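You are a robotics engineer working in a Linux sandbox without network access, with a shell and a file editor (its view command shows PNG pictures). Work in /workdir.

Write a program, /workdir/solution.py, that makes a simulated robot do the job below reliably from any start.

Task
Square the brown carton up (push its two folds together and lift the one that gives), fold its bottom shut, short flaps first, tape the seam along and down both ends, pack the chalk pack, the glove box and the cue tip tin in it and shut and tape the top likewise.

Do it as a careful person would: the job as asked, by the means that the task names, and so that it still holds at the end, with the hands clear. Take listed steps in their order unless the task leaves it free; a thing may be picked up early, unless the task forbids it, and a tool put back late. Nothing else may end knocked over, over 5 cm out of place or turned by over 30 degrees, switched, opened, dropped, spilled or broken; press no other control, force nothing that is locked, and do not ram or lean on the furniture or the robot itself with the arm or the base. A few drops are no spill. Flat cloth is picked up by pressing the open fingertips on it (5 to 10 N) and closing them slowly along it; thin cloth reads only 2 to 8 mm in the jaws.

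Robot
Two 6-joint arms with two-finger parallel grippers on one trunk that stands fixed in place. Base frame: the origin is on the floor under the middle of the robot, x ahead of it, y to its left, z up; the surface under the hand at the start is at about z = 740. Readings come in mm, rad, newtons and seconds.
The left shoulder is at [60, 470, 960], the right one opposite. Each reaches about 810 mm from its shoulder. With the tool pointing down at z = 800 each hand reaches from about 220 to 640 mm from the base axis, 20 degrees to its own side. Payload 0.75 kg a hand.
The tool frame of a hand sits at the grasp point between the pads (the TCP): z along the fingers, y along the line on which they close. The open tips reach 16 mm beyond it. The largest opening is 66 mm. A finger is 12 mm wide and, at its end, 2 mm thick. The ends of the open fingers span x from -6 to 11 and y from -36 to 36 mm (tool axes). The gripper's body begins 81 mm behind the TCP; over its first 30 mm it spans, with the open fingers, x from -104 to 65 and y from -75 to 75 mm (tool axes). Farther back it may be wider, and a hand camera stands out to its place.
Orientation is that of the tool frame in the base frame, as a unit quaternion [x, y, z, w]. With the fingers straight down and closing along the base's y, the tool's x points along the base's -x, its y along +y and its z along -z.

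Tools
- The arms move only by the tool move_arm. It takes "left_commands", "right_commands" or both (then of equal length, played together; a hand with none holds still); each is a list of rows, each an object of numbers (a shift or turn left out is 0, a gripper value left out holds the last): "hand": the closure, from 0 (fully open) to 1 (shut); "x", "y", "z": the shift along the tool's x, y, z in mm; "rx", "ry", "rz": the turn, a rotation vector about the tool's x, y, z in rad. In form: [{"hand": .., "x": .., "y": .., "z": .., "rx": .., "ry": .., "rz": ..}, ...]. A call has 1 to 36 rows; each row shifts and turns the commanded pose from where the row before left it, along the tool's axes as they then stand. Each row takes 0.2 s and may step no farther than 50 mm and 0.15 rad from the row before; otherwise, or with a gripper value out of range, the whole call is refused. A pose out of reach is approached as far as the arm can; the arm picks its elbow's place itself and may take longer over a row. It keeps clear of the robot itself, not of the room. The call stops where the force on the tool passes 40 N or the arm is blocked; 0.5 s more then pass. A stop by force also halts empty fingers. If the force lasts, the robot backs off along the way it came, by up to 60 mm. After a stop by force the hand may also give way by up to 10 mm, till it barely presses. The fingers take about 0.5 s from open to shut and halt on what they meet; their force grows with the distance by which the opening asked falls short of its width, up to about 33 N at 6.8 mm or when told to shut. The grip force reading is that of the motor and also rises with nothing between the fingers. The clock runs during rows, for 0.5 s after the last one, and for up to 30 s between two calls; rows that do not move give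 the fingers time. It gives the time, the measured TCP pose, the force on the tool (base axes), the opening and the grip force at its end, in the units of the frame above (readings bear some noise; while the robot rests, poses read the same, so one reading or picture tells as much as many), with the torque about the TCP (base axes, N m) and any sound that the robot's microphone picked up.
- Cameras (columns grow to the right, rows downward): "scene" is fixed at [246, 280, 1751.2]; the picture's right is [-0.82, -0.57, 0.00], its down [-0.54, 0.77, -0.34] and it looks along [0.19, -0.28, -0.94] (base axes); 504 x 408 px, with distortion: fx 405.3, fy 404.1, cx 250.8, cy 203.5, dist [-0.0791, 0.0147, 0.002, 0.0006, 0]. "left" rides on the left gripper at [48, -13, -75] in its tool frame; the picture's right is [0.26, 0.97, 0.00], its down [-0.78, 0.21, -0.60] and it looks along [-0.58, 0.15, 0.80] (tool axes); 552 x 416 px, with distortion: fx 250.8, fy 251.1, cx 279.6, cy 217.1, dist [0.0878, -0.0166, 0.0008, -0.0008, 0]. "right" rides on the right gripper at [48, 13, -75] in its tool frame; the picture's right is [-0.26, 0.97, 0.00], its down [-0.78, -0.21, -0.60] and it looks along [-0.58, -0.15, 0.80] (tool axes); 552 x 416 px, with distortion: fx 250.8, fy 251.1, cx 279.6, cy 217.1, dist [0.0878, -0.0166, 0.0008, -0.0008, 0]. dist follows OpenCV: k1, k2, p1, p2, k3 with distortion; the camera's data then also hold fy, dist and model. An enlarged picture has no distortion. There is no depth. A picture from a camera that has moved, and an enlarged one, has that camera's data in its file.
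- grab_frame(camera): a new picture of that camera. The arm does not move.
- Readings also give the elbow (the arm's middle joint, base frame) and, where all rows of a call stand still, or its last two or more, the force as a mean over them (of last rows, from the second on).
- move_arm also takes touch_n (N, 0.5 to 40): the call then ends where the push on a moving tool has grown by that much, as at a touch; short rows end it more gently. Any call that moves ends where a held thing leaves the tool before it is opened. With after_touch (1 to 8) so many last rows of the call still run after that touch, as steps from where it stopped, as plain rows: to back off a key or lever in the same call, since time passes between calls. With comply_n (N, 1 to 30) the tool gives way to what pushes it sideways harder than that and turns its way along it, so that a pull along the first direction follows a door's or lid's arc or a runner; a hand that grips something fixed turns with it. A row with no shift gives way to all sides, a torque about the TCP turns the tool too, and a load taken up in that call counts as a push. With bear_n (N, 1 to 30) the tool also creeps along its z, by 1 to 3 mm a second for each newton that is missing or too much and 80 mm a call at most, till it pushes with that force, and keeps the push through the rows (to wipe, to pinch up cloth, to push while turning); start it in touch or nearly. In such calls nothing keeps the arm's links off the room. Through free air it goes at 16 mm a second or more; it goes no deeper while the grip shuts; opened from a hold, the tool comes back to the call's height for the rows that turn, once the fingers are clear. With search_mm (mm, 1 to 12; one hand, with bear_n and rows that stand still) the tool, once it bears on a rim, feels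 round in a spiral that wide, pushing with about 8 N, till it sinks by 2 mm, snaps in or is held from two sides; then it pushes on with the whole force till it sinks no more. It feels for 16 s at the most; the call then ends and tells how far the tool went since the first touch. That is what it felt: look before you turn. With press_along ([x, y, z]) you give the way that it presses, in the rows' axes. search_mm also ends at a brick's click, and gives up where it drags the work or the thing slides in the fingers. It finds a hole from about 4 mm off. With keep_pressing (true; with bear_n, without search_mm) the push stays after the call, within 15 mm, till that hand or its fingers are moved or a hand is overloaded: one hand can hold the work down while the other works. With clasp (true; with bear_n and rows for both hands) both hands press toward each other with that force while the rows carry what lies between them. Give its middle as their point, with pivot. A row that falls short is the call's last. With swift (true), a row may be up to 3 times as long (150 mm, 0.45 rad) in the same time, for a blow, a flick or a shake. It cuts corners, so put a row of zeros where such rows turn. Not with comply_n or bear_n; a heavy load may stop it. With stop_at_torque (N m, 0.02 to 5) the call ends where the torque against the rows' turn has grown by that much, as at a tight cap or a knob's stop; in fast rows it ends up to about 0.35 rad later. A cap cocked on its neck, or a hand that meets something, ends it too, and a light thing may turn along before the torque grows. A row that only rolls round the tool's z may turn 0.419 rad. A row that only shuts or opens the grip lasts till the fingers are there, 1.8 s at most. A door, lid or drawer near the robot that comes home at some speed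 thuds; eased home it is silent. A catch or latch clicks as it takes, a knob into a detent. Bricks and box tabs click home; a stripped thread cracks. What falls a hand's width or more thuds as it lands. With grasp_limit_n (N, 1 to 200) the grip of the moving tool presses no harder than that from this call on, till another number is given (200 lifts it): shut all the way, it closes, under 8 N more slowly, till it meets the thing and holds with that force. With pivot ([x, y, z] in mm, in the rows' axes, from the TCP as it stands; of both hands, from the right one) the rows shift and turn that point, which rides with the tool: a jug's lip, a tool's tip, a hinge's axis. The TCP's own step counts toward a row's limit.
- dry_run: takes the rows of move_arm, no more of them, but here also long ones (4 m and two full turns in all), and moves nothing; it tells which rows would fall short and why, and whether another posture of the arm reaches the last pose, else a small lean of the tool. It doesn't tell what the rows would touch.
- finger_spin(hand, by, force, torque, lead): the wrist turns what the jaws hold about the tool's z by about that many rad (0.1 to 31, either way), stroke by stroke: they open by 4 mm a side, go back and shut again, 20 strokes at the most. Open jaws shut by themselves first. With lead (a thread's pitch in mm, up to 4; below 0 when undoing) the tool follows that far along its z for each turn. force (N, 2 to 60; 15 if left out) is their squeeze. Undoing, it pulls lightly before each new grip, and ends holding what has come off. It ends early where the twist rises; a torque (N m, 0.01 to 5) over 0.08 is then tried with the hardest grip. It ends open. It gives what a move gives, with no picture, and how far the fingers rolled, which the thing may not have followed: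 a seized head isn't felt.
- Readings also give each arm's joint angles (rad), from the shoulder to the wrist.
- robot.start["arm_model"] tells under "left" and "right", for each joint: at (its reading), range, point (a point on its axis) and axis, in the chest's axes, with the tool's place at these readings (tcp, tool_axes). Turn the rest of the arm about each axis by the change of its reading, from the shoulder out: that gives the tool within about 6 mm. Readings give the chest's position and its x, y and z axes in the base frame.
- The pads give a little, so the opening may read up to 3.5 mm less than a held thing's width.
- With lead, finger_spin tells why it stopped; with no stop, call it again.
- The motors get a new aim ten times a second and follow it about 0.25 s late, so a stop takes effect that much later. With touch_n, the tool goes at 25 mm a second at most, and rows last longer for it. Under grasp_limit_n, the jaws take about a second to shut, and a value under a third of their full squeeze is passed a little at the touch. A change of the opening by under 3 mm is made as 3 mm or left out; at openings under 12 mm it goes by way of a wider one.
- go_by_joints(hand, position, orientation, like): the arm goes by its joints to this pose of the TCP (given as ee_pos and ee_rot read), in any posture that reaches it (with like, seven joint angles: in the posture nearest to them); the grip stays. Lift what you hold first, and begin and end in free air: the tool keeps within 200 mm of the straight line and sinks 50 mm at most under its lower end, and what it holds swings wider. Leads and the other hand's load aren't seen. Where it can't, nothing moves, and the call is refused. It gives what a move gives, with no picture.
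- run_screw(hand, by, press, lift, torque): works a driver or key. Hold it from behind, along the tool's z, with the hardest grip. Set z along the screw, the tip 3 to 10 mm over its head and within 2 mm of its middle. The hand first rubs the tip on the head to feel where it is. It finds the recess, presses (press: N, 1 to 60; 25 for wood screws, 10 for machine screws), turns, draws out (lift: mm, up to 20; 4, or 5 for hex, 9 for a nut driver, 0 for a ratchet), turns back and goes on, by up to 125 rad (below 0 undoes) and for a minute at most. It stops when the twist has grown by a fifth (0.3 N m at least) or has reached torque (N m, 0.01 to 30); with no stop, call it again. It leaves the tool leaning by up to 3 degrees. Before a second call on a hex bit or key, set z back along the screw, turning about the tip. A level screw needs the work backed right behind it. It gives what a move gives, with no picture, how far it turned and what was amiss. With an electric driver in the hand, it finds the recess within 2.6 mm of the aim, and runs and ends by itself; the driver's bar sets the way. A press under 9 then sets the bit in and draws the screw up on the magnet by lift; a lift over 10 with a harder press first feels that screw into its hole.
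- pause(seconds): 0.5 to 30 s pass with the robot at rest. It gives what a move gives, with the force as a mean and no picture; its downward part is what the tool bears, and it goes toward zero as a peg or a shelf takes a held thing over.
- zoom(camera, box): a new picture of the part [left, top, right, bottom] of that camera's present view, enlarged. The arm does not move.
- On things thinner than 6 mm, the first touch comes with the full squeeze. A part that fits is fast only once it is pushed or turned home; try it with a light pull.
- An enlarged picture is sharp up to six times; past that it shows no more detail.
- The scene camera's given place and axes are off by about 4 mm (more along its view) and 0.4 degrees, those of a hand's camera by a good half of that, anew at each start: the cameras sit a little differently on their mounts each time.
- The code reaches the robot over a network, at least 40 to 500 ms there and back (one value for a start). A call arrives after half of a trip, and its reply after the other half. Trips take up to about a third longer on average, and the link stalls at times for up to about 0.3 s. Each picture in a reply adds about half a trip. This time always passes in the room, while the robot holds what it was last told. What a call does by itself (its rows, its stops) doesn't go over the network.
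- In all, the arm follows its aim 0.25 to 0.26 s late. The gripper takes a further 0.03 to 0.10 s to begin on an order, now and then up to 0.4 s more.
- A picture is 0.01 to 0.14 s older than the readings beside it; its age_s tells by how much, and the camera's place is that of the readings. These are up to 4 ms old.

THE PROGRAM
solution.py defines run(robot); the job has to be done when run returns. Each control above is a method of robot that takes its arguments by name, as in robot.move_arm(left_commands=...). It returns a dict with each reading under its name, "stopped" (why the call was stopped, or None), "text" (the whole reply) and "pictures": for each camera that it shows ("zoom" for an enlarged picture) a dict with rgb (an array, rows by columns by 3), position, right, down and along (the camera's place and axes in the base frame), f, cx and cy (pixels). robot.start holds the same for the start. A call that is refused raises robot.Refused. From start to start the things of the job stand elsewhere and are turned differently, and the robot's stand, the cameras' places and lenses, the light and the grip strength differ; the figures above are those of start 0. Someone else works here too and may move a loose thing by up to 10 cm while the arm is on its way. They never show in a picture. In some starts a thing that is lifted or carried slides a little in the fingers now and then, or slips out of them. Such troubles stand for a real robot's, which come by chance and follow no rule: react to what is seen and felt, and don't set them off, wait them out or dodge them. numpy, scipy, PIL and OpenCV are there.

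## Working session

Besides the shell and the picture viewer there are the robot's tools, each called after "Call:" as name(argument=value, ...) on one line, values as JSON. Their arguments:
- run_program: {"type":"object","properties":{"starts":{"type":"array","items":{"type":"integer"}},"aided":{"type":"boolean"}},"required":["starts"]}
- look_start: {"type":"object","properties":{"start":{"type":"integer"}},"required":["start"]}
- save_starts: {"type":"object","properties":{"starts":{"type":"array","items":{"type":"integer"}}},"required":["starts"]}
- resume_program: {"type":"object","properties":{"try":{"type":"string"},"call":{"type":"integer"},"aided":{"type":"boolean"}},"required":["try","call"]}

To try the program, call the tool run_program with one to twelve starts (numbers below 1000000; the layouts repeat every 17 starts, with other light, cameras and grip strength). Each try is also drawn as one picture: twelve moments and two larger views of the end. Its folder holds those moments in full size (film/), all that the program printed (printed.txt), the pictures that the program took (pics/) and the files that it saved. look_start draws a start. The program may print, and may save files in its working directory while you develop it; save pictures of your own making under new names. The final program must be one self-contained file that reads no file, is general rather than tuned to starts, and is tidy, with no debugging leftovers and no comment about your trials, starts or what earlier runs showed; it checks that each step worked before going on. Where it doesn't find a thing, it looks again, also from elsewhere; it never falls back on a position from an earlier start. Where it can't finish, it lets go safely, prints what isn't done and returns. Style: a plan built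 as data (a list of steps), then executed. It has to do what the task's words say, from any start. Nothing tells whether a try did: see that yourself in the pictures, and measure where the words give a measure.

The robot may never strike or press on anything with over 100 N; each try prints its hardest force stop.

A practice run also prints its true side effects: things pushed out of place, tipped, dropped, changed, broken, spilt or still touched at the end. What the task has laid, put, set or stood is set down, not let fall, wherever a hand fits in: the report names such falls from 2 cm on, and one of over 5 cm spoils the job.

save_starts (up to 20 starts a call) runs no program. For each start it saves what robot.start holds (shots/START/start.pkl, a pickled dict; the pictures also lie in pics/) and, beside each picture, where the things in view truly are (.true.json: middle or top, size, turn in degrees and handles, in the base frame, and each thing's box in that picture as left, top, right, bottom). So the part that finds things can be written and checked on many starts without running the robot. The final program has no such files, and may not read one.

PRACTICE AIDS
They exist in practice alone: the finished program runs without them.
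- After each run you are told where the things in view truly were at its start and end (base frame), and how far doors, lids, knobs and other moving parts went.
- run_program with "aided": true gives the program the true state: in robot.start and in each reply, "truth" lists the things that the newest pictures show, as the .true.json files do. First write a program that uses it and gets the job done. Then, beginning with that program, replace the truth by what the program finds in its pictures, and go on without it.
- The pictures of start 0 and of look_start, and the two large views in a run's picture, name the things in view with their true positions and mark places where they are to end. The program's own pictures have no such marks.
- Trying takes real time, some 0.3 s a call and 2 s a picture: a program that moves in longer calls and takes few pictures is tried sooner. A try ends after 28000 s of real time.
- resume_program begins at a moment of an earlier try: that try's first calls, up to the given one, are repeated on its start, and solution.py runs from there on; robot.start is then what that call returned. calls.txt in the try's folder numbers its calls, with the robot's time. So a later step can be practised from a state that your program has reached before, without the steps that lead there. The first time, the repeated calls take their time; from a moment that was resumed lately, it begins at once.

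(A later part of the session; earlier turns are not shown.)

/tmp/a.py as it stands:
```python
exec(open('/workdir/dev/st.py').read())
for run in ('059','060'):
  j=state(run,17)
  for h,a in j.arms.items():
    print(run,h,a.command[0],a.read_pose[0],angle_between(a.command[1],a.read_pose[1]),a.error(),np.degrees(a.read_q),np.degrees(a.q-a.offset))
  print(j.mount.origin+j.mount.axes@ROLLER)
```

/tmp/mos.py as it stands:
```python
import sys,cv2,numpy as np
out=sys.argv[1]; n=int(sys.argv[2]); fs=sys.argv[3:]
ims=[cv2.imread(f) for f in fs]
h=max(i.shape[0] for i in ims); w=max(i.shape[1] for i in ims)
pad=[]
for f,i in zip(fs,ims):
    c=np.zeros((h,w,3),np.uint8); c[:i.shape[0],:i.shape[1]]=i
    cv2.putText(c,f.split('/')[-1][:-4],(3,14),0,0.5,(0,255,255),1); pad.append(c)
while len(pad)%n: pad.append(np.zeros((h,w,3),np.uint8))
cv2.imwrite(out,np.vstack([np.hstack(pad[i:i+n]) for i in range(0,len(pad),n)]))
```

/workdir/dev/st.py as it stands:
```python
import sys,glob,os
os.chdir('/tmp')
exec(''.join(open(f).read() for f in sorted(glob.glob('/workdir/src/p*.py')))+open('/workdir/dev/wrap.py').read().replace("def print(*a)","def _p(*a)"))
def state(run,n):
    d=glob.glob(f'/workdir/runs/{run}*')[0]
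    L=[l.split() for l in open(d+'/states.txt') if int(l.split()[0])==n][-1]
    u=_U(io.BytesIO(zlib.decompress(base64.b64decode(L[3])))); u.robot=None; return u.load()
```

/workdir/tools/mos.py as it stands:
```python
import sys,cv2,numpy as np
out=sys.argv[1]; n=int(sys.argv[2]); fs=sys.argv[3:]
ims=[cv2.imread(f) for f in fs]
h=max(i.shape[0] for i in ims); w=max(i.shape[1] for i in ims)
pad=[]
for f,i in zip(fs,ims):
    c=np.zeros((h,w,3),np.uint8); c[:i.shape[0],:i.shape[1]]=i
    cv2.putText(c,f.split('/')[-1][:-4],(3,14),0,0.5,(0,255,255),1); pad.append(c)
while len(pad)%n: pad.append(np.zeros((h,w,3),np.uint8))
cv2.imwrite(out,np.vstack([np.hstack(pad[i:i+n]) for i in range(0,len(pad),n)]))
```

```bash
cd /workdir; grep -n -i "snap\|rip" runs/106_start104/calls.txt | cut -c1-260 | head -40; head -5 runs/106_start104/calls.txt | cut -c1-300; cat runs/106_start104/printed.txt; cat tools/res.py; cat tools/mk.sh; cat dev/a.py
```

```text
1 1.3 s go_by_joints
2 2.1 s go_by_joints
3 5.5 s move_arm
4 5.6 s grab_frame
5 5.7 s grab_frame
Setback while trying to check the top's tape: no tape on the near end
Setback while trying to check the top's tape: the tape has torn on the seam
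Setback while trying to check the top's tape: the tape has torn on the seam
Setback while trying to check the top's tape: the tape has torn on the seam
Not done: check the top's tape; have the tape gun back in its place; take the hands clear
import sys,glob
a=sys.argv[1]; d=glob.glob('/workdir/runs/'+(a.replace('/','_start') if '/' in a else a+'*'))[0]; n=int(sys.argv[2]); m=int(sys.argv[3]) if len(sys.argv)>3 else n
L=[l.split() for l in open(d+'/states.txt') if int(l.split()[0])==n][-1]
open('/workdir/dev/resume.py','w').write(f'RESUME=({m},{L[1]},{L[2]},{L[3]!r})\n')
print(d,'call',L[1],'t',L[2],[l.strip()[:60] for l in open(d+'/calls.txt') if l.split()[0]==L[1]])
#!/bin/bash
# mk.sh [python lines appended]
cd /workdir; cat src/p*.py dev/wrap.py dev/resume.py > solution.py; for l in "$@"; do if [ -f "$l" ]; then cat "$l"; else echo "$l"; fi >> solution.py; done; python3 -c "import ast;ast.parse(open('solution.py').read())"
_travel=Job.travel
def travel(s,**g):
    _travel(s,**g)
    for h in g:
        a=s.arms[h]; e=norm(a.error()); r=angle_between(a.pose()[1],a.aim.R)
        if e>13 or r>2.5: print(f'  ASTRAY {h} #{NC[0]} {a.error()} {r:.1f}',np.degrees(a.read_q).round())
Job.travel=travel
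_mg=measure_gun; FITS=[]
_rf2=refine
def refine(*a,**k): FITS.append(_rf2(*a,**k)); del FITS[:-7]; return FITS[-1]
def measure_gun(job):
    try: _mg(job)
    finally: f=max(FITS,key=lambda f:f.edges); print(f'  mount droop {job.mount.droop:.0f} @{NC[0]} n{f.edges} s{f.share:.2f} x{f.x[2]:.0f}')
_roll=roll
def roll(job,c,way,holder=None,step=6):
    _roll(job,c,way,holder,step); print('  roll',way[-1][:3],job.arms['right'].error(),job.arms['left'].error(),job.arms['right'].opening)
RETRY=True; ATTEMPTS=2
```

```bash
cd /workdir; cat src/p3_job.py; cat src/p9_plan.py
```

```text
# ---------------------------------------------------------------- moving and looking

def mirrored(*points):
    return [(x, s * y, z) for x, y, z in points for s in (1, -1)]


HAND_POINTS = np.array(mirrored((-6, 35, 16), (11, 35, 16), (0, 41, -3), (0, 49, -25), (0, 62, -65), (22, 75, -85),
                                (-22, 75, -85), (-60, 30, -85), (-104, 30, -85), (-104, 30, -130), (65, 30, -72),
                                (0, 35, -200)), float)
LOOKOUTS = {"left": ((265, 235), (345, 300), (225, 170)), "right": ((265, -325), (345, -380), (225, -235))}
SURVEYS = ((-120, 0, 380), (-20, 110, 330), (-170, -90, 330), (-60, -200, 380), (-80, -70, 300), (-160, 150, 300), (-20, -330, 380))
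WORK_SPOT = np.array([410.0, -50, 820])


def camera_mount(hand):
    """The place and the axes (right, down, along) of a hand's camera in its tool frame."""
    s = SIDE[hand]
    return np.array([48.0, -13 * s, -75]), frame([-0.577, 0.153 * s, 0.802], [0.256 * s, 0.967, 0])


def camera_aim(hand, eye, target, roll):
    """The aim that puts a hand's camera at `eye` with the target in the part of the picture clear of the fingers."""
    place, axes = camera_mount(hand)
    R = frame(target - eye, cross(Z, target - shoulder(hand))) @ turn(Z * roll) @ turn(-X * 17) @ axes.T
    return Aim(eye - R @ place, R, grip=0)


def gaze(hand, eye, target):
    """An aim within reach that looks at the target from about `eye`."""
    homewards = unit((shoulder(hand) - eye) * [1, 1, 0])
    aims = [camera_aim(hand, eye + homewards * back, target, roll)
            for back in (0, 25, 50, 80, 115, 150) for roll in (0, 25, -25, 50, -50, 75, -75)]
    return max(aims, key=lambda aim: min(joint_margin(inverse(hand, aim.p, aim.R)), 6))


def rooms_left(points, floor, back=630):
    """How far points keep from the floor height, the leaflet at the back, the wall on the left and the robot's platform."""
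    x, y, z = points.T
    return [room.min() for room in (z - floor, back + 0.3 * (z - TABLE) - x, 610 - y, np.maximum(x - 200, z - 835))]


def elbow_room(hand, q):
    return 590 - chain(hand, q)[2][2][1]


class Job:
    """The robot, its arms and what is known of the things on the table."""

    def __init__(self, robot):
        self.robot = robot
        self.arms = {hand: Arm(hand, robot.start) for hand in SIDE}
        self.trims = {"scene": np.zeros(6), "left": np.zeros(12), "right": np.zeros(12)}
        self.greys = {camera: [] for camera in self.trims}
        self.scene = None
        self.carton = Carton(LYING, np.array([400.0, -60, 0]), 2.0)
        self.things = {}
        self.packed, self.offered = [], set()
        self.grasp = self.mount = self.gun_home = self.gun_rest = None
        self.held = {}
        self.sounds = ""

    def take(self, reply):
        if "left_ee_pos" in reply:
            for arm in self.arms.values():
                arm.read(reply)
        self.sounds += f" {reply.get('heard') or ''}"
        return reply

    def wait(self, seconds):
        self.take(self.robot.pause(seconds=seconds))

    def anchor(self, arm):
        """Gives an arm its commanded pose outright, since rows only change it."""
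        p, R = arm.command
        with suppress(self.robot.Refused):
            reply = self.robot.go_by_joints(hand=arm.hand, position=p.tolist(), like=arm.angles,
                                            orientation=Rotation.from_matrix(R).as_quat().tolist())
            arm.anchored = not self.take(reply)["stopped"]

    def play(self, paths, **options):
        """Runs one aim a row for each hand given; a stop on the way or a row that falls short is a setback."""
        for hand in paths:
            if not self.arms[hand].anchored:
                self.anchor(self.arms[hand])
        n = max(map(len, paths.values()))
        for first in range(0, n, 36):
            try:
                rows = {hand + "_commands": [self.arms[hand].row(path[min(i, len(path) - 1)])
                                             for i in range(first, min(n, first + 36))] for hand, path in paths.items()}
                reply = self.take(self.robot.move_arm(**rows, **options))
                stopped = reply["stopped"] or next((line for line in reply["text"].splitlines() if "out of reach" in line), None)
            except (Setback, self.robot.Refused) as trouble:
                stopped = str(trouble)
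            if stopped:
                for arm in self.arms.values():
                    arm.restart()
                raise Setback(f"a move was stopped: {stopped}")

    def move(self, step=35, hold=0, **aims):
        """Straight moves through the aims of one hand or of both in step; `step` is in mm a row, per leg."""
        aims = {hand: v if isinstance(v, list) else [v] for hand, v in aims.items()}
        steps = step if isinstance(step, tuple) else (step,)
        paths, here = {hand: [] for hand in aims}, {hand: self.arms[hand].aim for hand in aims}
        for leg in range(max(map(len, aims.values()))):
            there = {hand: v[min(leg, len(v) - 1)] for hand, v in aims.items()}
            n = max(here[hand].rows_to(there[hand], steps[min(leg, len(steps) - 1)]) for hand in aims)
            for hand in aims:
                paths[hand] += [here[hand].towards(there[hand], k / n) for k in range(1, n + 1)]
            here = there
        self.play({hand: path + path[-1:] * hold for hand, path in paths.items()})

    def grip(self, hand, closure, rows=4, **options):
        self.play({hand: [self.arms[hand].aim.but(grip=closure)] * rows}, **options)

    def hand_points(self, hand, q):
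        p, R = forward(hand, q)
        return p + np.vstack([HAND_POINTS, self.arms[hand].carried]) @ R.T

    def route(self, hand, goal, others):
        """A path by the joints to the goal, raised as far as it takes to keep clear of everything."""
        arm, carton = self.arms[hand], self.carton.shape()
        start, end = arm.q, arm.joints_for(goal)
        if arm.margin(end) < -3:
            raise Setback(f"the {hand} arm cannot reach {np.round(goal.tcp)}")

        def clearances(q):
            points = self.hand_points(hand, q)
            apart = np.linalg.norm(points[:, None] - others, axis=2).min(initial=999) - 60
            return np.array([*rooms_left(points, TABLE + 50), elbow_room(hand, q), carton.distance(points) - 10, apart])

        def raised(q, lift):
            return q + [0, -lift, np.clip(np.radians(160) - q[2], 0, 0.4 * lift), 0, 0, 0]

        def fill(stops):
            path = []
            for a, b in zip(stops, stops[1:]):
                poses = [Aim(*forward(hand, a + (b - a) * t)) for t in np.linspace(0, 1, 9)]
                span = max(max(norm(v.p - u.p) / 36, angle_between(u.R, v.R) / 7) for u, v in zip(poses, poses[1:]))
                n = int(np.ceil(max(8 * span, np.abs(b - a).max() / 0.2, 1)))
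                path += [a + (b - a) * k / n for k in range(1, n + 1)]
            return path

        enough, best = np.minimum(np.minimum(clearances(start), clearances(end)) - 2, 20), (-np.inf, [])
        for up, over in ((0, 0), (0, 0.2), (0.2, 0), (0.2, 0.2), (0, 0.45), (0.45, 0), (0.45, 0.45), (0.75, 0.75)):
            path = fill([start] + [raised(start, up)] * bool(up) + [raised(end, over)] * bool(over) + [end])
            best = max(best, (min((clearances(q) - enough).min() for q in path), path), key=lambda option: option[0])
            if best[0] >= 0:
                break
        return [Aim(*forward(hand, q), grip=goal.grip) for q in best[1][:-1]] + [goal]

    def travel(self, **goals):
        """Free moves of one hand or both to their goals."""
        still = [self.hand_points(hand, arm.q) for hand, arm in self.arms.items() if hand not in goals]
        others = np.vstack(still + [np.zeros((0, 3))])
        self.play({hand: self.route(hand, goal, others) for hand, goal in goals.items()})
        for hand in goals:
            if norm(self.arms[hand].error()) > 20:
                self.anchor(self.arms[hand])

    def free_hands(self):
        return [hand for hand in SIDE if hand not in self.held]

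    def look_out(self, target=WORK_SPOT, choice=0):
        height = min(target[2] + 390, 1240)
        goals = {hand: gaze(hand, np.array([*LOOKOUTS[hand][choice], height]), target) for hand in self.free_hands()}
        goals = {hand: goal for hand, goal in goals.items()
                 if np.abs(self.arms[hand].joints_for(goal) - self.arms[hand].q).max() > 0.05}
        if goals:
            self.travel(**goals)

    def view(self, camera, box=None):
        """A new view from a camera, whole or enlarged."""
        if box is None:
            picture = self.take(self.robot.grab_frame(camera=camera))["pictures"][camera]
            grey = table_grey(picture["rgb"])
            self.greys[camera] += [] if grey is None else [grey]
        else:
            picture = self.take(self.robot.zoom(camera=camera, box=box))["pictures"]["zoom"]
        white = np.median(self.greys[camera] or [np.full(3, 135.0)], 0)
        view = View(camera, picture, white, self.arms[camera].read_q if camera in SIDE else None)
        view.C, view.R = view.corrected(self.trims[camera])
        if camera == "scene" and box is None:
            self.scene = view
        return view

    def views(self, target, radius, hands):
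        """Views from the hands as they stand, and from the scene camera enlarged round the target."""
        middle = self.scene.project(target)
        half = radius * self.scene.f / norm(target - self.scene.C) * self.scene.size / self.scene.size[1]
        low, high = np.maximum(middle - half, 0), np.minimum(middle + half, self.scene.size)
        scene = [self.view("scene", [int(v) for v in (*low, *high)])] if (high - low > 20).all() else []
        return scene + [self.view(hand) for hand in hands]

    def views_past_carton(self, target, radius, hand):
        """Views of a loose thing, which the carton may hide in part from the scene camera."""
        views = self.views(target, radius, [hand])
        for view in views[:-1]:
            view.blank(self.carton.shape())
        return views

    def carton_middle(self):
        c = self.carton
        if c.stance == LYING:
            return c.point(0, -75 * cos(c.skew), TABLE + 75 * sin(c.skew))
        return c.point(0, 0, c.crease - 40)

    def glance_at_carton(self):
        """The carton as it shows from where the hands are, or None."""
        return find_carton(self.views(self.carton_middle(), 250, self.free_hands()), self.carton)

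    def locate_carton(self):
        for choice in range(3):
            self.look_out(self.carton_middle(), choice)
            found = self.glance_at_carton()
            if found:
                self.carton = found
                return found
        raise Setback("the carton is not to be seen as it should be")

    def approach_carton(self, hovers):
        """Brings the hands to their hovers by the carton and makes sure that it is still there."""
        before = self.carton
        self.travel(**hovers(before))
        found = self.glance_at_carton()
        if found is None or norm(found.pose - before.pose) > 4:
            if norm(self.locate_carton().pose - before.pose) > 8:
                raise Setback("the carton has been moved")
            self.travel(**hovers(self.carton))
        return self.carton

    def surveys(self, hand):
        """Views of one hand's side of the table, from place after place."""
        middle = np.array([470.0, 200 if hand == "left" else -460, TABLE])
        for dx, dy, height in SURVEYS:
            eye = middle + [dx, dy * SIDE[hand], height]
            self.travel(**{hand: gaze(hand, eye, middle + [0, dy * SIDE[hand] / 2, 0])})
            yield self.views_past_carton(middle, 270, hand)

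    def locate(self, names):
        """Finds things that are to be packed, looking until all are seen."""
        missing = list(names)
        for views in self.surveys("left"):
            for name in list(missing):
                found = find_thing(views, [name], self.things)
                if found:
                    self.things[name] = found.pose
                    missing.remove(name)
            if not missing:
                return
        raise Setback("not to be seen: " + ", ".join(missing))

    def withdraw(self):
        """Takes all pushes off and backs the hands out along their fingers and upwards."""
        for hand, arm in self.arms.items():
            aim = Aim(*arm.pose())
            if aim.p[2] > TABLE + 300:
                continue
            for back, up in ((50, 70), (0, 90), (80, 20), (30, 20)):
                path = [aim, aim.but(Z * up / 4 - aim.R[:, 2] * back / 2), aim.but(Z * up - aim.R[:, 2] * back)]
                if arm.ease(path) > 0:
                    self.move(12, **{hand: path})
                    break


# ---------------------------------------------------------------- the plan

Step = namedtuple("Step", "title action arguments")

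PLAN = [Step(title, action, arguments) for title, action, *arguments in (
    ("learn how the arms and cameras are misread", calibrate),
    ("clear the work area", clear_work_area),
    ("square the carton up", square),
    ("stand it bottom up", tumble, onto_its_top, Carton(INVERTED, FOLDING_POSE)),
    ("fold the bottom's short flaps", fold_short_flaps, 155),
    ("fold the bottom's long flaps", fold_long_flaps),
    ("tape the bottom", tape_seam),
    ("lay the tape gun down", put_gun, gun_aside),
    ("check the bottom's tape", inspect_tape),
    ("stand it on its bottom", tumble, onto_its_bottom, Carton(UPRIGHT, PACKING_POSE)),
    ("spread the top's long flaps", spread_long_flaps),
    ("pack the chalk pack", pack, CHALK, -30, -30, 0),
    ("pack the glove box", pack, GLOVE, 30, -29, 0),
    ("pack the cue tip tin", pack, TIN, 42, 42, 11),
    ("fold the top's short flaps", fold_short_flaps, 148),
    ("fold the top's long flaps", fold_long_flaps),
    ("tape the top", tape_seam),
    ("lay the tape gun down", put_gun, gun_aside),
    ("check the top's tape", inspect_tape),
    ("have the tape gun back in its place", put_gun, gun_home),
    ("take the hands clear", Job.look_out),
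)]
ATTEMPTS = 4


def succeeds(job, title, action, *arguments):
    try:
        action(job, *arguments)
        return True
    except (Setback, job.robot.Refused, ValueError) as trouble:
        print(f"Setback while trying to {title}: {trouble}")
        return False


def let_go(job):
    """Backs the hands out and lays down whatever they still hold."""
    for title, action in (("back out", Job.withdraw), ("set a thing down", set_down), ("lay the tape gun down", recover_gun)):
        any(succeeds(job, title, action) for _ in range(2))


def carry_out(job, step):
    for _ in range(ATTEMPTS):
        if succeeds(job, step.title, step.action, *step.arguments):
            return True
        let_go(job)
    return False


def run(robot):
    job = Job(robot)
    for i, step in enumerate(PLAN):
        if not carry_out(job, step):
            for closing in PLAN[-2:]:
                succeeds(job, closing.title, closing.action, *closing.arguments)
            print("Not done: " + "; ".join(later.title for later in PLAN[i:]))
            return
    print("The carton is packed and taped.")
```

```bash
cd /workdir; cat dev/wrap.py; cat dev/draw.py; ls runs/106_start104/pics | grep png | tail -120 | tr '\n' ' '; awk '$1>=440' runs/106_start104/calls.txt | tr '\n' ';' | cut -c1-6000
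```

```text
# ======================= dev wrapper
import pickle, base64, io, time, zlib, traceback
np.set_printoptions(precision=1, suppress=True, linewidth=220)
_log=open('log.txt','a'); T={}; J=[None]; NC=[0]
def print(*a): _log.write(' '.join(str(x) for x in a)+'\n'); _log.flush()
class Proxy:
    def __init__(s,r): s._r=r; s.start=r.start; s.Refused=r.Refused; s.t=r.start.get('clock',0); s.last=r.start
    def __getattr__(s,n):
        f=getattr(s._r,n)
        def g(**k):
            t0=s.t; r=f(**k); NC[0]+=1; s.t=r.get('clock',s.t)
            if 'left_ee_pos' in r: s.last=r
            if r.get('truth'):
                for t in r['truth']: T[t['name']]=dict(t,n=NC[0])
            for key in r:
                if ('sound' in key or 'heard' in key) and r[key]: print('  SOUND',key,s.t,str(r[key])[:100])
            odd=[l for l in r.get('text','').splitlines() if l.strip() and l.split(':')[0] not in r and 'picture' not in l[:30]]
            if odd: open('texts.txt','a').write(f"#{NC[0]} {n} {' | '.join(odd)[:600]}\n")
            if n=='move_arm' and not r.get('stopped') and s.t-t0<0.2*max(len(k.get(h+'_commands',[])) for h in SIDE): print('  SHORT',s.t-t0,r['text'][:900])
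            if r.get('stopped'): print('  STOP',s.t,r['stopped'][:250])
            return r
        return g
class _P(pickle.Pickler):
    def persistent_id(s,o):
        if isinstance(o,Proxy): return 'robot'
        if isinstance(o,View): return 'none'
        if isinstance(o,type) and globals().get(o.__name__) is o: return 'c'+o.__name__
class _U(pickle.Unpickler):
    def persistent_load(s,i): return s.robot if i=='robot' else None if i=='none' else globals()[i[1:]]
def dump(job,i):
    b=io.BytesIO(); _P(b).dump(job); open('states.txt','a').write(f'{i} {NC[0]} {job.robot.t} {base64.b64encode(zlib.compress(b.getvalue())).decode()}\n')
def tstate():
    s=''; c=T.get('brown carton'); n=max([t['n'] for t in T.values()]+[0])
    for k,t in sorted(T.items(),key=lambda v:v[0].split()[::-1]):
        if 'now' in t and t['n']>=n-3 and abs(t['now'])>0.9:
            w=k.split()[2:]; s+=f" {''.join(x[0] if x!='bottom' else 'B' for x in w[:-1])}{'W' if w[-1]=='wall' else ''}={t['now']:.0f}"
    for k in ITEMS:
        t=T.get(k); f=T.get('brown carton')
        if t and f and t['n']>=n-3 and t['centre'][1]<90 and J[0].carton.stance==UPRIGHT:
            s+=f" {k[:2]}{np.r_[J[0].carton.local(np.array(t['centre'])),t['centre'][2]].round()}"
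    return s
def tpose(c):
    n=max([t['n'] for t in T.values()]+[0]); g=lambda k:T[k] if k in T and T[k]['n']>=n-3 else None
    f=g('brown carton')
    if not f: return None
    if c.stance==LYING: return np.array([*f['centre'][:2],c.pose[2]+wrap(f['yaw']+90-c.pose[2],180)])
    yaw=c.pose[2]+wrap(f['yaw']-c.pose[2],180); w=heading(yaw+90); p=np.array(f['centre'],float); p=p+w*76.75*np.sign((c.point(0,0,0)-p)@w)
    return np.array([p[0],p[1],yaw])
def show(tag,hands=SIDE):
    j=J[0]
    for h in hands:
        a=j.arms[h]; print(f"  {tag} t={j.robot.t:.0f} {h[0]} aim{a.aim.p} err{a.error()} re{angle_between(a.pose()[1],a.aim.R):.1f} F{np.array(j.robot.last[h+'_ft_force'])} op{a.opening}")
def snap(tag,target=None,radius=200):
    j=J[0]; j.views(j.carton_middle() if target is None else target,radius,()); t=tpose(j.carton)
    print(f'  {tag} t={j.robot.t:.0f} #{NC[0]}',None if t is None else t,'tilt',T.get('brown carton',{}).get('tilt'),tstate())
_refine=refine; LASTFIT=[None]
def refine(*a,**k): LASTFIT[0]=_refine(*a,**k); return LASTFIT[0]
def fs(): f=LASTFIT[0]; return f'n{f.edges} s{f.share:.2f} d{f.doubt[:3].max():.1f}' if f else ''
_find_carton=find_carton
def find_carton(views,e):
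    c=_find_carton(views,e); x=LASTFIT[0].x; t=tpose(e.given(x))
    print(f'  carton #{NC[0]}',x,fs(),'' if c else 'REJECT','err',None if t is None else x[:3]-t,tstate()); return c
_find_thing=find_thing
def find_thing(views,names,g):
    LASTFIT[0]=None; s=_find_thing(views,names,g); name=s.name if s else names[0]; t=T.get('red tape gun' if 'gun' in name else name)
    if t and name==UPTURNED_GUN: t=dict(t,centre=list(np.array(t['centre'])+turn(Z*t['yaw'])@[-152,0,0]),yaw=t['yaw']+180)
    if t and name==GUN_ON_EDGE: t=dict(t,centre=list(np.array(t['centre'])+turn(Z*t['yaw'])@[37,0,0]))
    x=s.pose if s else None
    print(f'  {name} #{NC[0]}',x,f'm{s.merit/1000:.0f}' if s else fs(),'err',None if x is None or t is None else np.r_[x[:2]-t['centre'][:2],wrap(x[2]-t['yaw'],KINDS[name].period or 1e-6)],'' if x is not None else t and np.array(t['centre'])); return s
_fit_trims=fit_trims
def fit_trims(views,m,c):
    r=_fit_trims(views,m,c); t=tpose(c); print('  trims',len(views),f'res {r[2]:.2f}','err',None if t is None else r[0]-t,r[1]['left'][6:],r[1]['right'][6:]); return r
import json
_view=Job.view
def view(s,camera,box=None):
    v=_view(s,camera,box); open('views.txt','a').write(json.dumps([NC[0],camera,np.median(s.greys[camera] or [np.full(3,135.)],0).tolist(),None if v.joints is None else v.joints.tolist(),v.C.tolist(),v.R.tolist()])+'\n'); return v
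Job.view=view
FIRST,LAST=0,99
def run(robot):
    px=Proxy(robot); first=0
    if robot.start.get('clock',0)>0:
        first,NC[0],_,b=RESUME; u=_U(io.BytesIO(zlib.decompress(base64.b64decode(b)))); u.robot=px; job=u.load(); [job.__dict__.setdefault(k,v) for k,v in Job(px).__dict__.items()]; job.view('scene')
    else: job=Job(px)
    J[0]=job
    for i,step in list(enumerate(PLAN))[first:LAST+1]:
        dump(job,i); print(f'== {i} {step.title} t={px.t:.0f} #{NC[0]}')
        try: ok=carry_out(job,step) if RETRY else step.action(job,*step.arguments) or True
        except Exception: print(" <".join(f.name for f in traceback.extract_tb(__import__("sys").exc_info()[2])[1:]),"\nEXC",traceback.format_exc().splitlines()[-1]); return
        if not ok: print('GAVE UP'); return
    dump(job,i+1); print(f'== end t={px.t:.0f} #{NC[0]}')
RETRY=False
_dn=draw
def draw(job,hand,name,path):
    _dn(job,hand,name,path); print('  DRAW',name,job.things[name],path[2].p,path[-2].p); show('d',[hand])
496_zoom.png 497_right.png 499_zoom.png 500_left.png 501_right.png 503_zoom.png 504_left.png 505_right.png 507_zoom.png 508_left.png 509_right.png 511_zoom.png 512_left.png 513_right.png 515_zoom.png 516_left.png 517_right.png 519_zoom.png 520_right.png 522_zoom.png 523_right.png 525_zoom.png 526_right.png 535_right.png 537_zoom.png 538_left.png 562_zoom.png 563_right.png 565_zoom.png 566_left.png 567_right.png 569_zoom.png 570_left.png 571_right.png 573_zoom.png 574_left.png 575_right.png 577_zoom.png 578_left.png 579_right.png 583_zoom.png 584_left.png 585_right.png 587_zoom.png 588_left.png 589_right.png 591_zoom.png 592_left.png 593_right.png 595_zoom.png 596_left.png 597_right.png 599_zoom.png 600_left.png 601_right.png 603_zoom.png 604_right.png 606_zoom.png 607_right.png 609_zoom.png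 610_right.png 619_right.png 621_zoom.png 622_left.png 646_zoom.png 647_right.png 649_zoom.png 650_left.png 651_right.png 653_zoom.png 654_left.png 655_right.png 657_zoom.png 658_left.png 659_right.png 661_zoom.png 662_left.png 663_right.png 666_zoom.png 667_left.png 668_right.png 670_zoom.png 671_right.png 673_zoom.png 674_right.png 676_zoom.png 677_right.png 685_right.png 687_zoom.png 688_left.png 712_zoom.png 713_right.png 716_zoom.png 717_left.png 718_right.png 720_zoom.png 721_left.png 722_right.png 724_zoom.png 725_left.png 726_right.png 728_zoom.png 729_left.png 730_right.png 732_zoom.png 733_left.png 734_right.png 736_zoom.png 737_right.png 739_zoom.png 740_right.png 742_zoom.png 743_right.png 751_right.png 753_zoom.png 754_left.png 778_zoom.png 779_right.png 781_zoom.png 783_right.png 440 771.9 s move_arm;441 773.5 s move_arm;442 781.1 s move_arm;443 782.3 s move_arm;444 787.9 s move_arm;445 789.5 s move_arm;446 791.5 s move_arm;447 793.9 s move_arm;448 799.5 s move_arm;449 799.5 s zoom;450 799.6 s grab_frame;451 802.7 s move_arm;452 802.8 s zoom;453 802.9 s grab_frame;454 803.0 s grab_frame;455 806.0 s move_arm;456 806.1 s zoom;457 806.2 s grab_frame;458 806.4 s grab_frame;459 807.8 s move_arm;460 807.9 s zoom;461 808.0 s grab_frame;462 808.2 s grab_frame;463 809.8 s move_arm;464 809.9 s zoom;465 810.0 s grab_frame;466 810.1 s grab_frame;467 813.0 s move_arm;468 813.1 s zoom;469 813.2 s grab_frame;470 813.4 s grab_frame;471 815.7 s move_arm;472 815.8 s zoom;473 815.9 s grab_frame;474 822.0 s move_arm;475 822.1 s zoom;476 822.3 s grab_frame;477 824.5 s move_arm;478 824.6 s zoom;479 824.7 s grab_frame;480 827.3 s move_arm;481 830.4 s move_arm;482 834.5 s move_arm;483 835.7 s move_arm;484 837.0 s move_arm;485 844.8 s move_arm;486 846.2 s move_arm;487 846.3 s grab_frame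;488 851.6 s move_arm;489 851.6 s zoom;490 851.8 s grab_frame;491 854.7 s move_arm;492 856.3 s move_arm;493 859.5 s move_arm;494 867.3 s move_arm;495 868.4 s move_arm;496 875.8 s move_arm;497 880.4 s move_arm;498 884.4 s move_arm;499 891.0 s move_arm;500 894.8 s move_arm;501 897.2 s move_arm;502 901.0 s move_arm;503 904.1 s move_arm;504 905.7 s move_arm;505 913.3 s move_arm;506 914.5 s move_arm;507 920.2 s move_arm;508 921.7 s move_arm;509 923.7 s move_arm;510 926.1 s move_arm;511 931.8 s move_arm;512 931.9 s zoom;513 932.0 s grab_frame;514 935.1 s move_arm;515 935.1 s zoom;516 935.3 s grab_frame;517 935.4 s grab_frame;518 938.4 s move_arm;519 938.5 s zoom;520 938.6 s grab_frame;521 938.7 s grab_frame;522 940.2 s move_arm;523 940.2 s zoom;524 940.4 s grab_frame;525 940.5 s grab_frame;526 942.1 s move_arm;527 942.2 s zoom;528 942.4 s grab_frame;529 942.5 s grab_frame;530 945.5 s move_arm;531 947.3 s move_arm;532 949.9 s move_arm;533 950.0 s zoom;534 950.1 s grab_frame;535 950.3 s grab_frame;536 953.2 s move_arm;537 953.3 s zoom;538 953.4 s grab_frame;539 953.6 s grab_frame;540 955.0 s move_arm;541 955.1 s zoom;542 955.2 s grab_frame;543 955.4 s grab_frame;544 957.0 s move_arm;545 957.1 s zoom;546 957.2 s grab_frame;547 957.3 s grab_frame;548 960.2 s move_arm;549 960.3 s zoom;550 960.4 s grab_frame;551 960.5 s grab_frame;552 963.0 s move_arm;553 963.1 s zoom;554 963.2 s grab_frame;555 969.3 s move_arm;556 969.4 s zoom;557 969.5 s grab_frame;558 971.8 s move_arm;559 971.9 s zoom;560 972.0 s grab_frame;561 974.5 s move_arm;562 977.7 s move_arm;563 981.7 s move_arm;564 982.9 s move_arm;565 983.9 s move_arm;566 991.7 s move_arm;567 993.2 s move_arm;568 993.3 s grab_frame;569 998.3 s move_arm;570 998.4 s zoom;571 998.5 s grab_frame;572 1001.4 s move_arm;573 1003.0 s move_arm;574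 1006.2 s move_arm;575 1014.0 s move_arm;576 1015.0 s move_arm;577 1022.4 s move_arm;578 1027.0 s move_arm;579 1031.2 s move_arm;580 1037.8 s move_arm;581 1041.7 s move_arm;582 1044.1 s move_arm;583 1047.9 s move_arm;584 1050.8 s move_arm;585 1053.8 s move_arm;586 1055.5 s move_arm;587 1063.2 s move_arm;588 1064.3 s move_arm;589 1069.9 s move_arm;590 1071.5 s move_arm;591 1073.5 s move_arm;592 1075.9 s move_arm;593 1081.5 s move_arm;594 1081.6 s zoom;595 1081.7 s grab_frame;596 1084.4 s move_arm;597 1084.5 s zoom;598 1084.6 s grab_frame;599 1084.7 s grab_frame;600 1087.7 s move_arm;601 1087.8 s zoom;602 1087.9 s grab_frame;603 1088.0 s grab_frame;604 1089.5 s move_arm;605 1089.6 s zoom;606 1089.7 s grab_frame;607 1089.8 s grab_frame;608 1091.5 s move_arm;609 1091.5 s zoom;610 1091.7 s grab_frame;611 1091.8 s grab_frame;612 1094.7 s move_arm;613 1094.7 s zoom;614 1094.9 s grab_frame;615 1095.0 s grab_frame;616 1097.4 s move_arm;617 1097.4 s zoom;618 1097.6 s grab_frame;619 1103.7 s move_arm;620 1103.8 s zoom;621 1103.9 s grab_frame;622 1106.1 s move_arm;623 1106.2 s zoom;624 1106.3 s grab_frame;625 1108.8 s move_arm;626 1112.0 s move_arm;627 1116.1 s move_arm;628 1117.3 s move_arm;629 1118.3 s move_arm;630 1126.1 s move_arm;631 1127.5 s move_arm;632 1127.6 s grab_frame;633 1132.6 s move_arm;634 1132.7 s zoom;635 1132.8 s grab_frame;636 1135.8 s move_arm;637 1137.6 s move_arm;638 1141.0 s move_arm;639 1148.8 s move_arm;640 1149.7 s move_arm;641 1157.1 s move_arm;642 1161.9 s move_arm;643 1165.9 s move_arm;644 1172.5 s move_arm;645 1176.3 s move_arm;646 1178.7 s move_arm;647 1182.5 s move_arm;648 1185.5 s move_arm;649 1188.4 s move_arm;650 1190.0 s move_arm;651 1197.6 s move_arm;652 1198.8 s move_arm;653 1204.5 s move_arm;654 1206.1 s move_arm;655 1208.1 s move_arm;656 1210.5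 s move_arm;657 1216.2 s move_arm;658 1216.3 s zoom;659 1216.4 s grab_frame;660 1219.2 s move_arm;661 1219.3 s zoom;662 1219.4 s grab_frame;663 1219.5 s grab_frame;664 1222.5 s move_arm;665 1222.6 s zoom;666 1222.7 s grab_frame;667 1222.8 s grab_frame;668 1224.5 s move_arm;669 1224.6 s zoom;670 1224.7 s grab_frame;671 1224.8 s grab_frame;672 1226.5 s move_arm;673 1226.6 s zoom;674 1226.7 s grab_frame;675 1226.8 s grab_frame;676 1229.7 s move_arm;677 1229.8 s zoom;678 1229.9 s grab_frame;679 1230.0 s grab_frame;680 1232.3 s move_arm;681 1232.4 s zoom;682 1232.5 s grab_frame;683 1238.6 s move_arm;684 1238.7 s zoom;685 1238.8 s grab_frame;686 1241.0 s move_arm;687 1241.1 s zoom;688 1241.3 s grab_frame;689 1243.8 s move_arm;690 1247.0 s move_arm;691 1251.0 s move_arm;692 1252.1 s move_arm;693 1253.1 s move_arm;694 1260.9 s move_arm;695 1262.3 s move_arm;696 1262.4 s grab_frame;697 1267.4 s move_arm;698 1267.5 s zoom;699 1267.6 s grab_frame;700 1270.7 s move_arm;701 1272.3 s move_arm;702 1275.5 s move_arm;703 1283.3 s move_arm;704 1284.3 s move_arm;705 1291.8 s move_arm;706 1296.4 s move_arm;707 1300.3 s move_arm;708 1306.9 s move_arm;709 1310.7 s move_arm;710 1313.1 s move_arm;711 1316.9 s move_arm;712 1319.9 s move_arm;713 1322.8 s move_arm;714 1324.5 s move_arm;715 1332.1 s move_arm;716 1333.2 s move_arm;717 1338.8 s move_arm;718 1340.4 s move_arm;719 1342.4 s move_arm;720 
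```

```bash
cd /workdir; P=runs/106_start104/pics; python3 tools/mos.py /tmp/m.png 3 $P/496_zoom.png $P/504_left.png $P/535_right.png $P/562_zoom.png $P/570_left.png $P/619_right.png $P/646_zoom.png $P/654_left.png $P/778_zoom.png; tools/mk.sh dev/a.py dev/draw.py "ATTEMPTS=1" "LAST=18"
```

```text
(no output)
```

View /tmp/m.png

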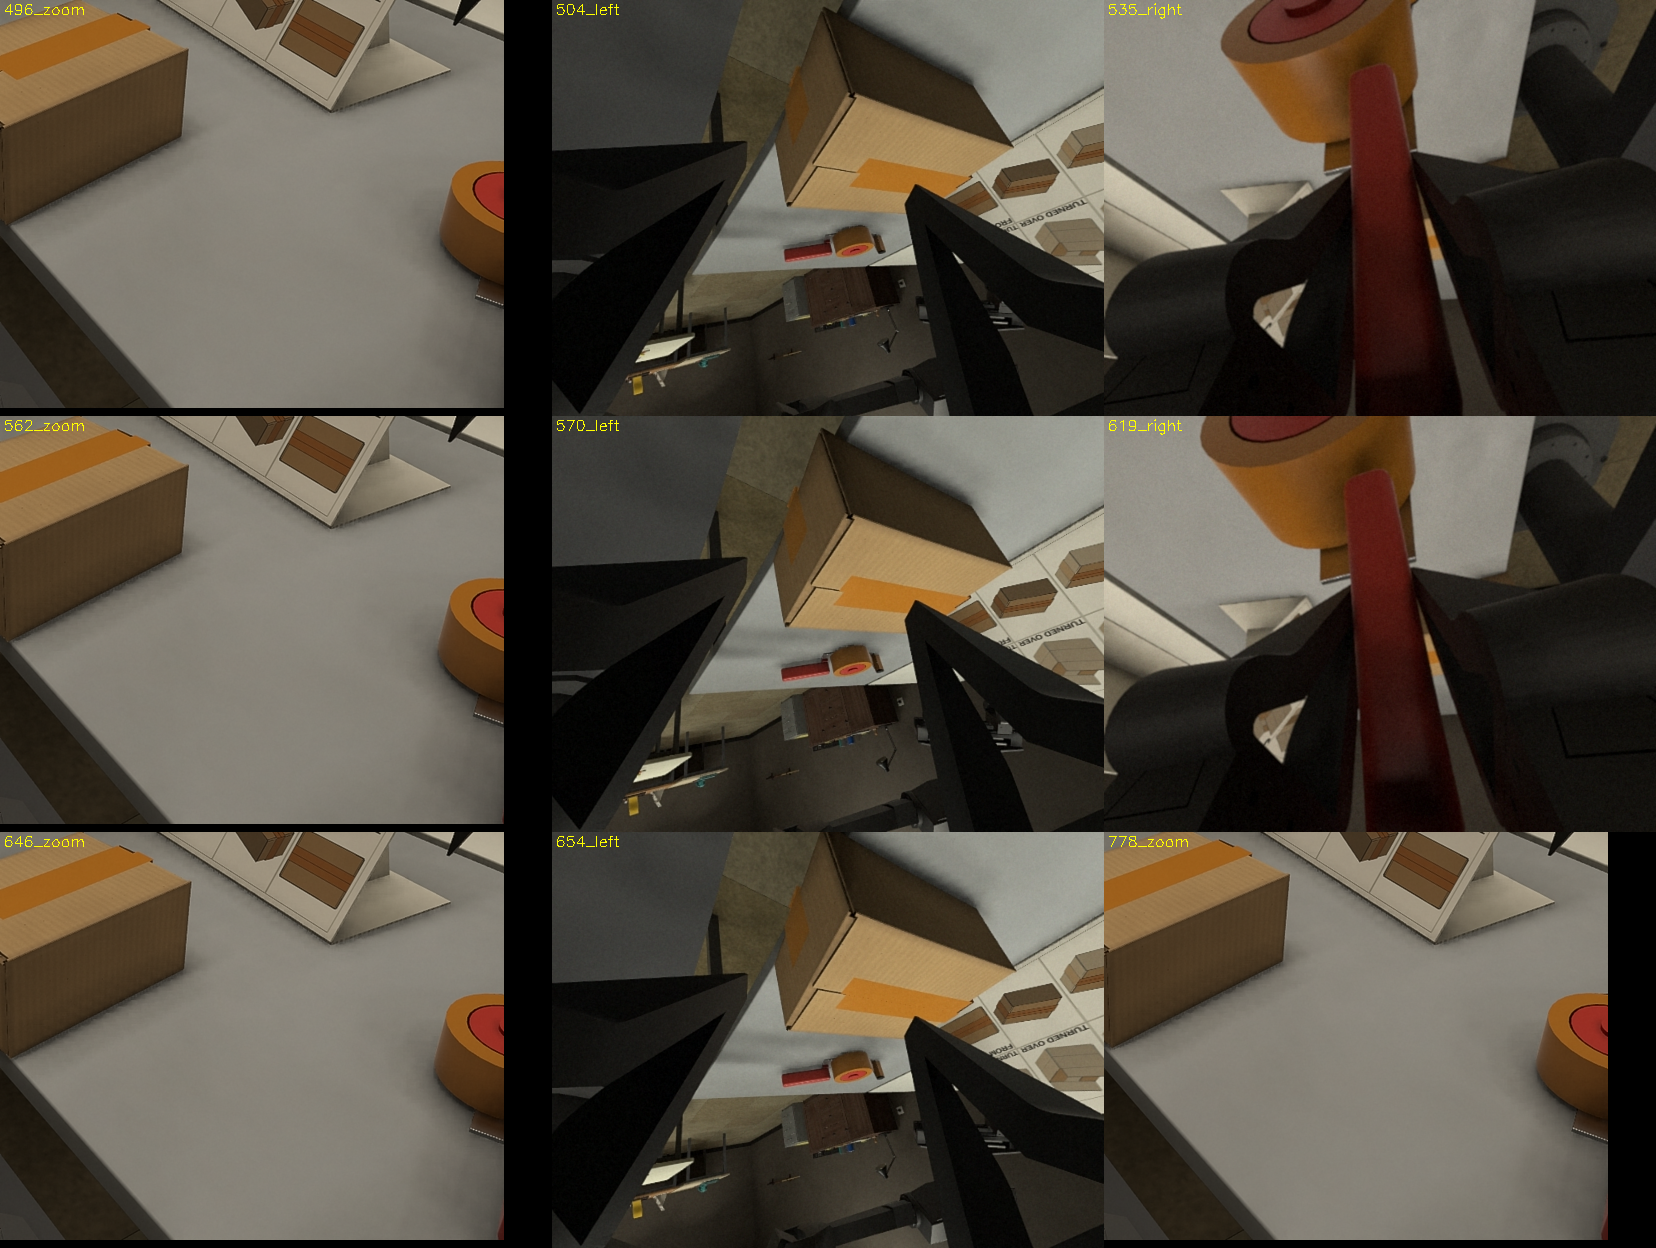

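Call:
run_program(starts=[104], aided=true)

```text
start 104: the program ran to its end; ended at 814 s after 469 calls; force stops 0; side effects: none; picture: runs/107_start104/film.png
truly, at the start (base frame, mm): brown carton middle [438.0, -87.0, 742.0], turned -85.0 degrees; chalk pack middle [570.0, 246.0, 753.0], turned 94.0 degrees; brown carton inside top [394.0, -91.0, 818.0], turned -85.0 degrees; glove box middle [458.0, 222.0, 756.0], turned 12.0 degrees; cue tip tin middle [424.0, 88.0, 752.0], turned 31.0 degrees; brown carton front bottom flap middle [350.0, -95.0, 742.0], turned to 0.0 degrees (shut 90.0, open 0.0); brown carton left bottom flap middle [351.0, -60.0, 748.0], turned to 0.0 degrees (shut 90.0, open 0.0); brown carton back bottom flap middle [363.0, -245.0, 751.0], turned to 0.0 degrees (shut 90.0, open 0.0); brown carton left wall middle [435.0, -52.0, 748.0], turned to 2.0 degrees (shut 90.0, open 0.0); brown carton back wall middle [452.0, -237.0, 751.0], turned to 178.0 degrees (shut 90.0, open 0.0); brown carton right bottom flap middle [370.0, -279.0, 744.0], turned to -0.0 degrees (shut 90.0, open 0.0); brown carton right wall middle [455.0, -272.0, 744.0], turned to 2.0 degrees (shut 90.0, open 0.0); brown carton left top flap middle [520.0, -45.0, 748.0], turned to 0.0 degrees (shut 90.0, open 0.0); brown carton front top flap middle [527.0, -79.0, 742.0], turned to 0.0 degrees (shut 90.0, open 0.0); brown carton back top flap middle [540.0, -229.0, 751.0], turned to 0.0 degrees (shut 90.0, open 0.0); brown carton right top flap middle [539.0, -264.0, 744.0], turned to -0.0 degrees (shut 90.0, open 0.0)
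truly, at the end (base frame, mm): brown carton middle [362.0, -40.0, 792.0], turned 6.0 degrees; brown carton right top flap middle [447.0, -110.0, 839.0], turned to 90.2 degrees (shut 90.0, open 0.0); brown carton right wall middle [484.0, -104.0, 792.0], turned to 87.5 degrees (shut 90.0, open 0.0); brown carton left top flap middle [300.0, -123.0, 839.0], turned to 90.0 degrees (shut 90.0, open 0.0); brown carton left wall middle [262.0, -129.0, 792.0], turned to 87.5 degrees (shut 90.0, open 0.0); brown carton back top flap middle [380.0, -154.0, 843.0], turned to 90.2 degrees (shut 90.0, open 0.0); brown carton front top flap middle [366.0, -78.0, 843.0], turned to 90.3 degrees (shut 90.0, open 0.0); brown carton back wall middle [385.0, -192.0, 792.0], turned to 92.5 degrees (shut 90.0, open 0.0); brown carton back bottom flap middle [380.0, -154.0, 742.0], turned to 90.0 degrees (shut 90.0, open 0.0); leaflet middle [772.0, -27.0, 873.0], turned -94.0 degrees; brown carton front bottom flap middle [366.0, -78.0, 742.0], turned to 90.0 degrees (shut 90.0, open 0.0); red tape gun middle [589.0, -485.0, 769.0], turned 25.0 degrees
truly, parts that move: brown carton front bottom flap turns from 90 (shut) to 0 (open) degrees: 0 at the start, -0.8 to 90.3 on the way, 90 at the end; brown carton left bottom flap turns from 90 (shut) to 0 (open) degrees: 0 at the start, 0 to 150.3 on the way, 89.7 at the end; brown carton back bottom flap turns from 90 (shut) to 0 (open) degrees: 0 at the start, 0 to 90.3 on the way, 90 at the end; brown carton left wall turns from 90 (shut) to 0 (open) degrees: 2 at the start, 2 to 135 on the way, 87.5 at the end; brown carton back wall turns from 90 (shut) to 0 (open) degrees: 178 at the start, 45 to 178 on the way, 92.5 at the end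; brown carton right bottom flap turns from 90 (shut) to 0 (open) degrees: -0 at the start, -0 to 150.2 on the way, 89.7 at the end; brown carton right wall turns from 90 (shut) to 0 (open) degrees: 2 at the start, 2 to 135 on the way, 87.5 at the end; brown carton left top flap turns from 90 (shut) to 0 (open) degrees: 0 at the start, 0 to 150.8 on the way, 90 at the end
```

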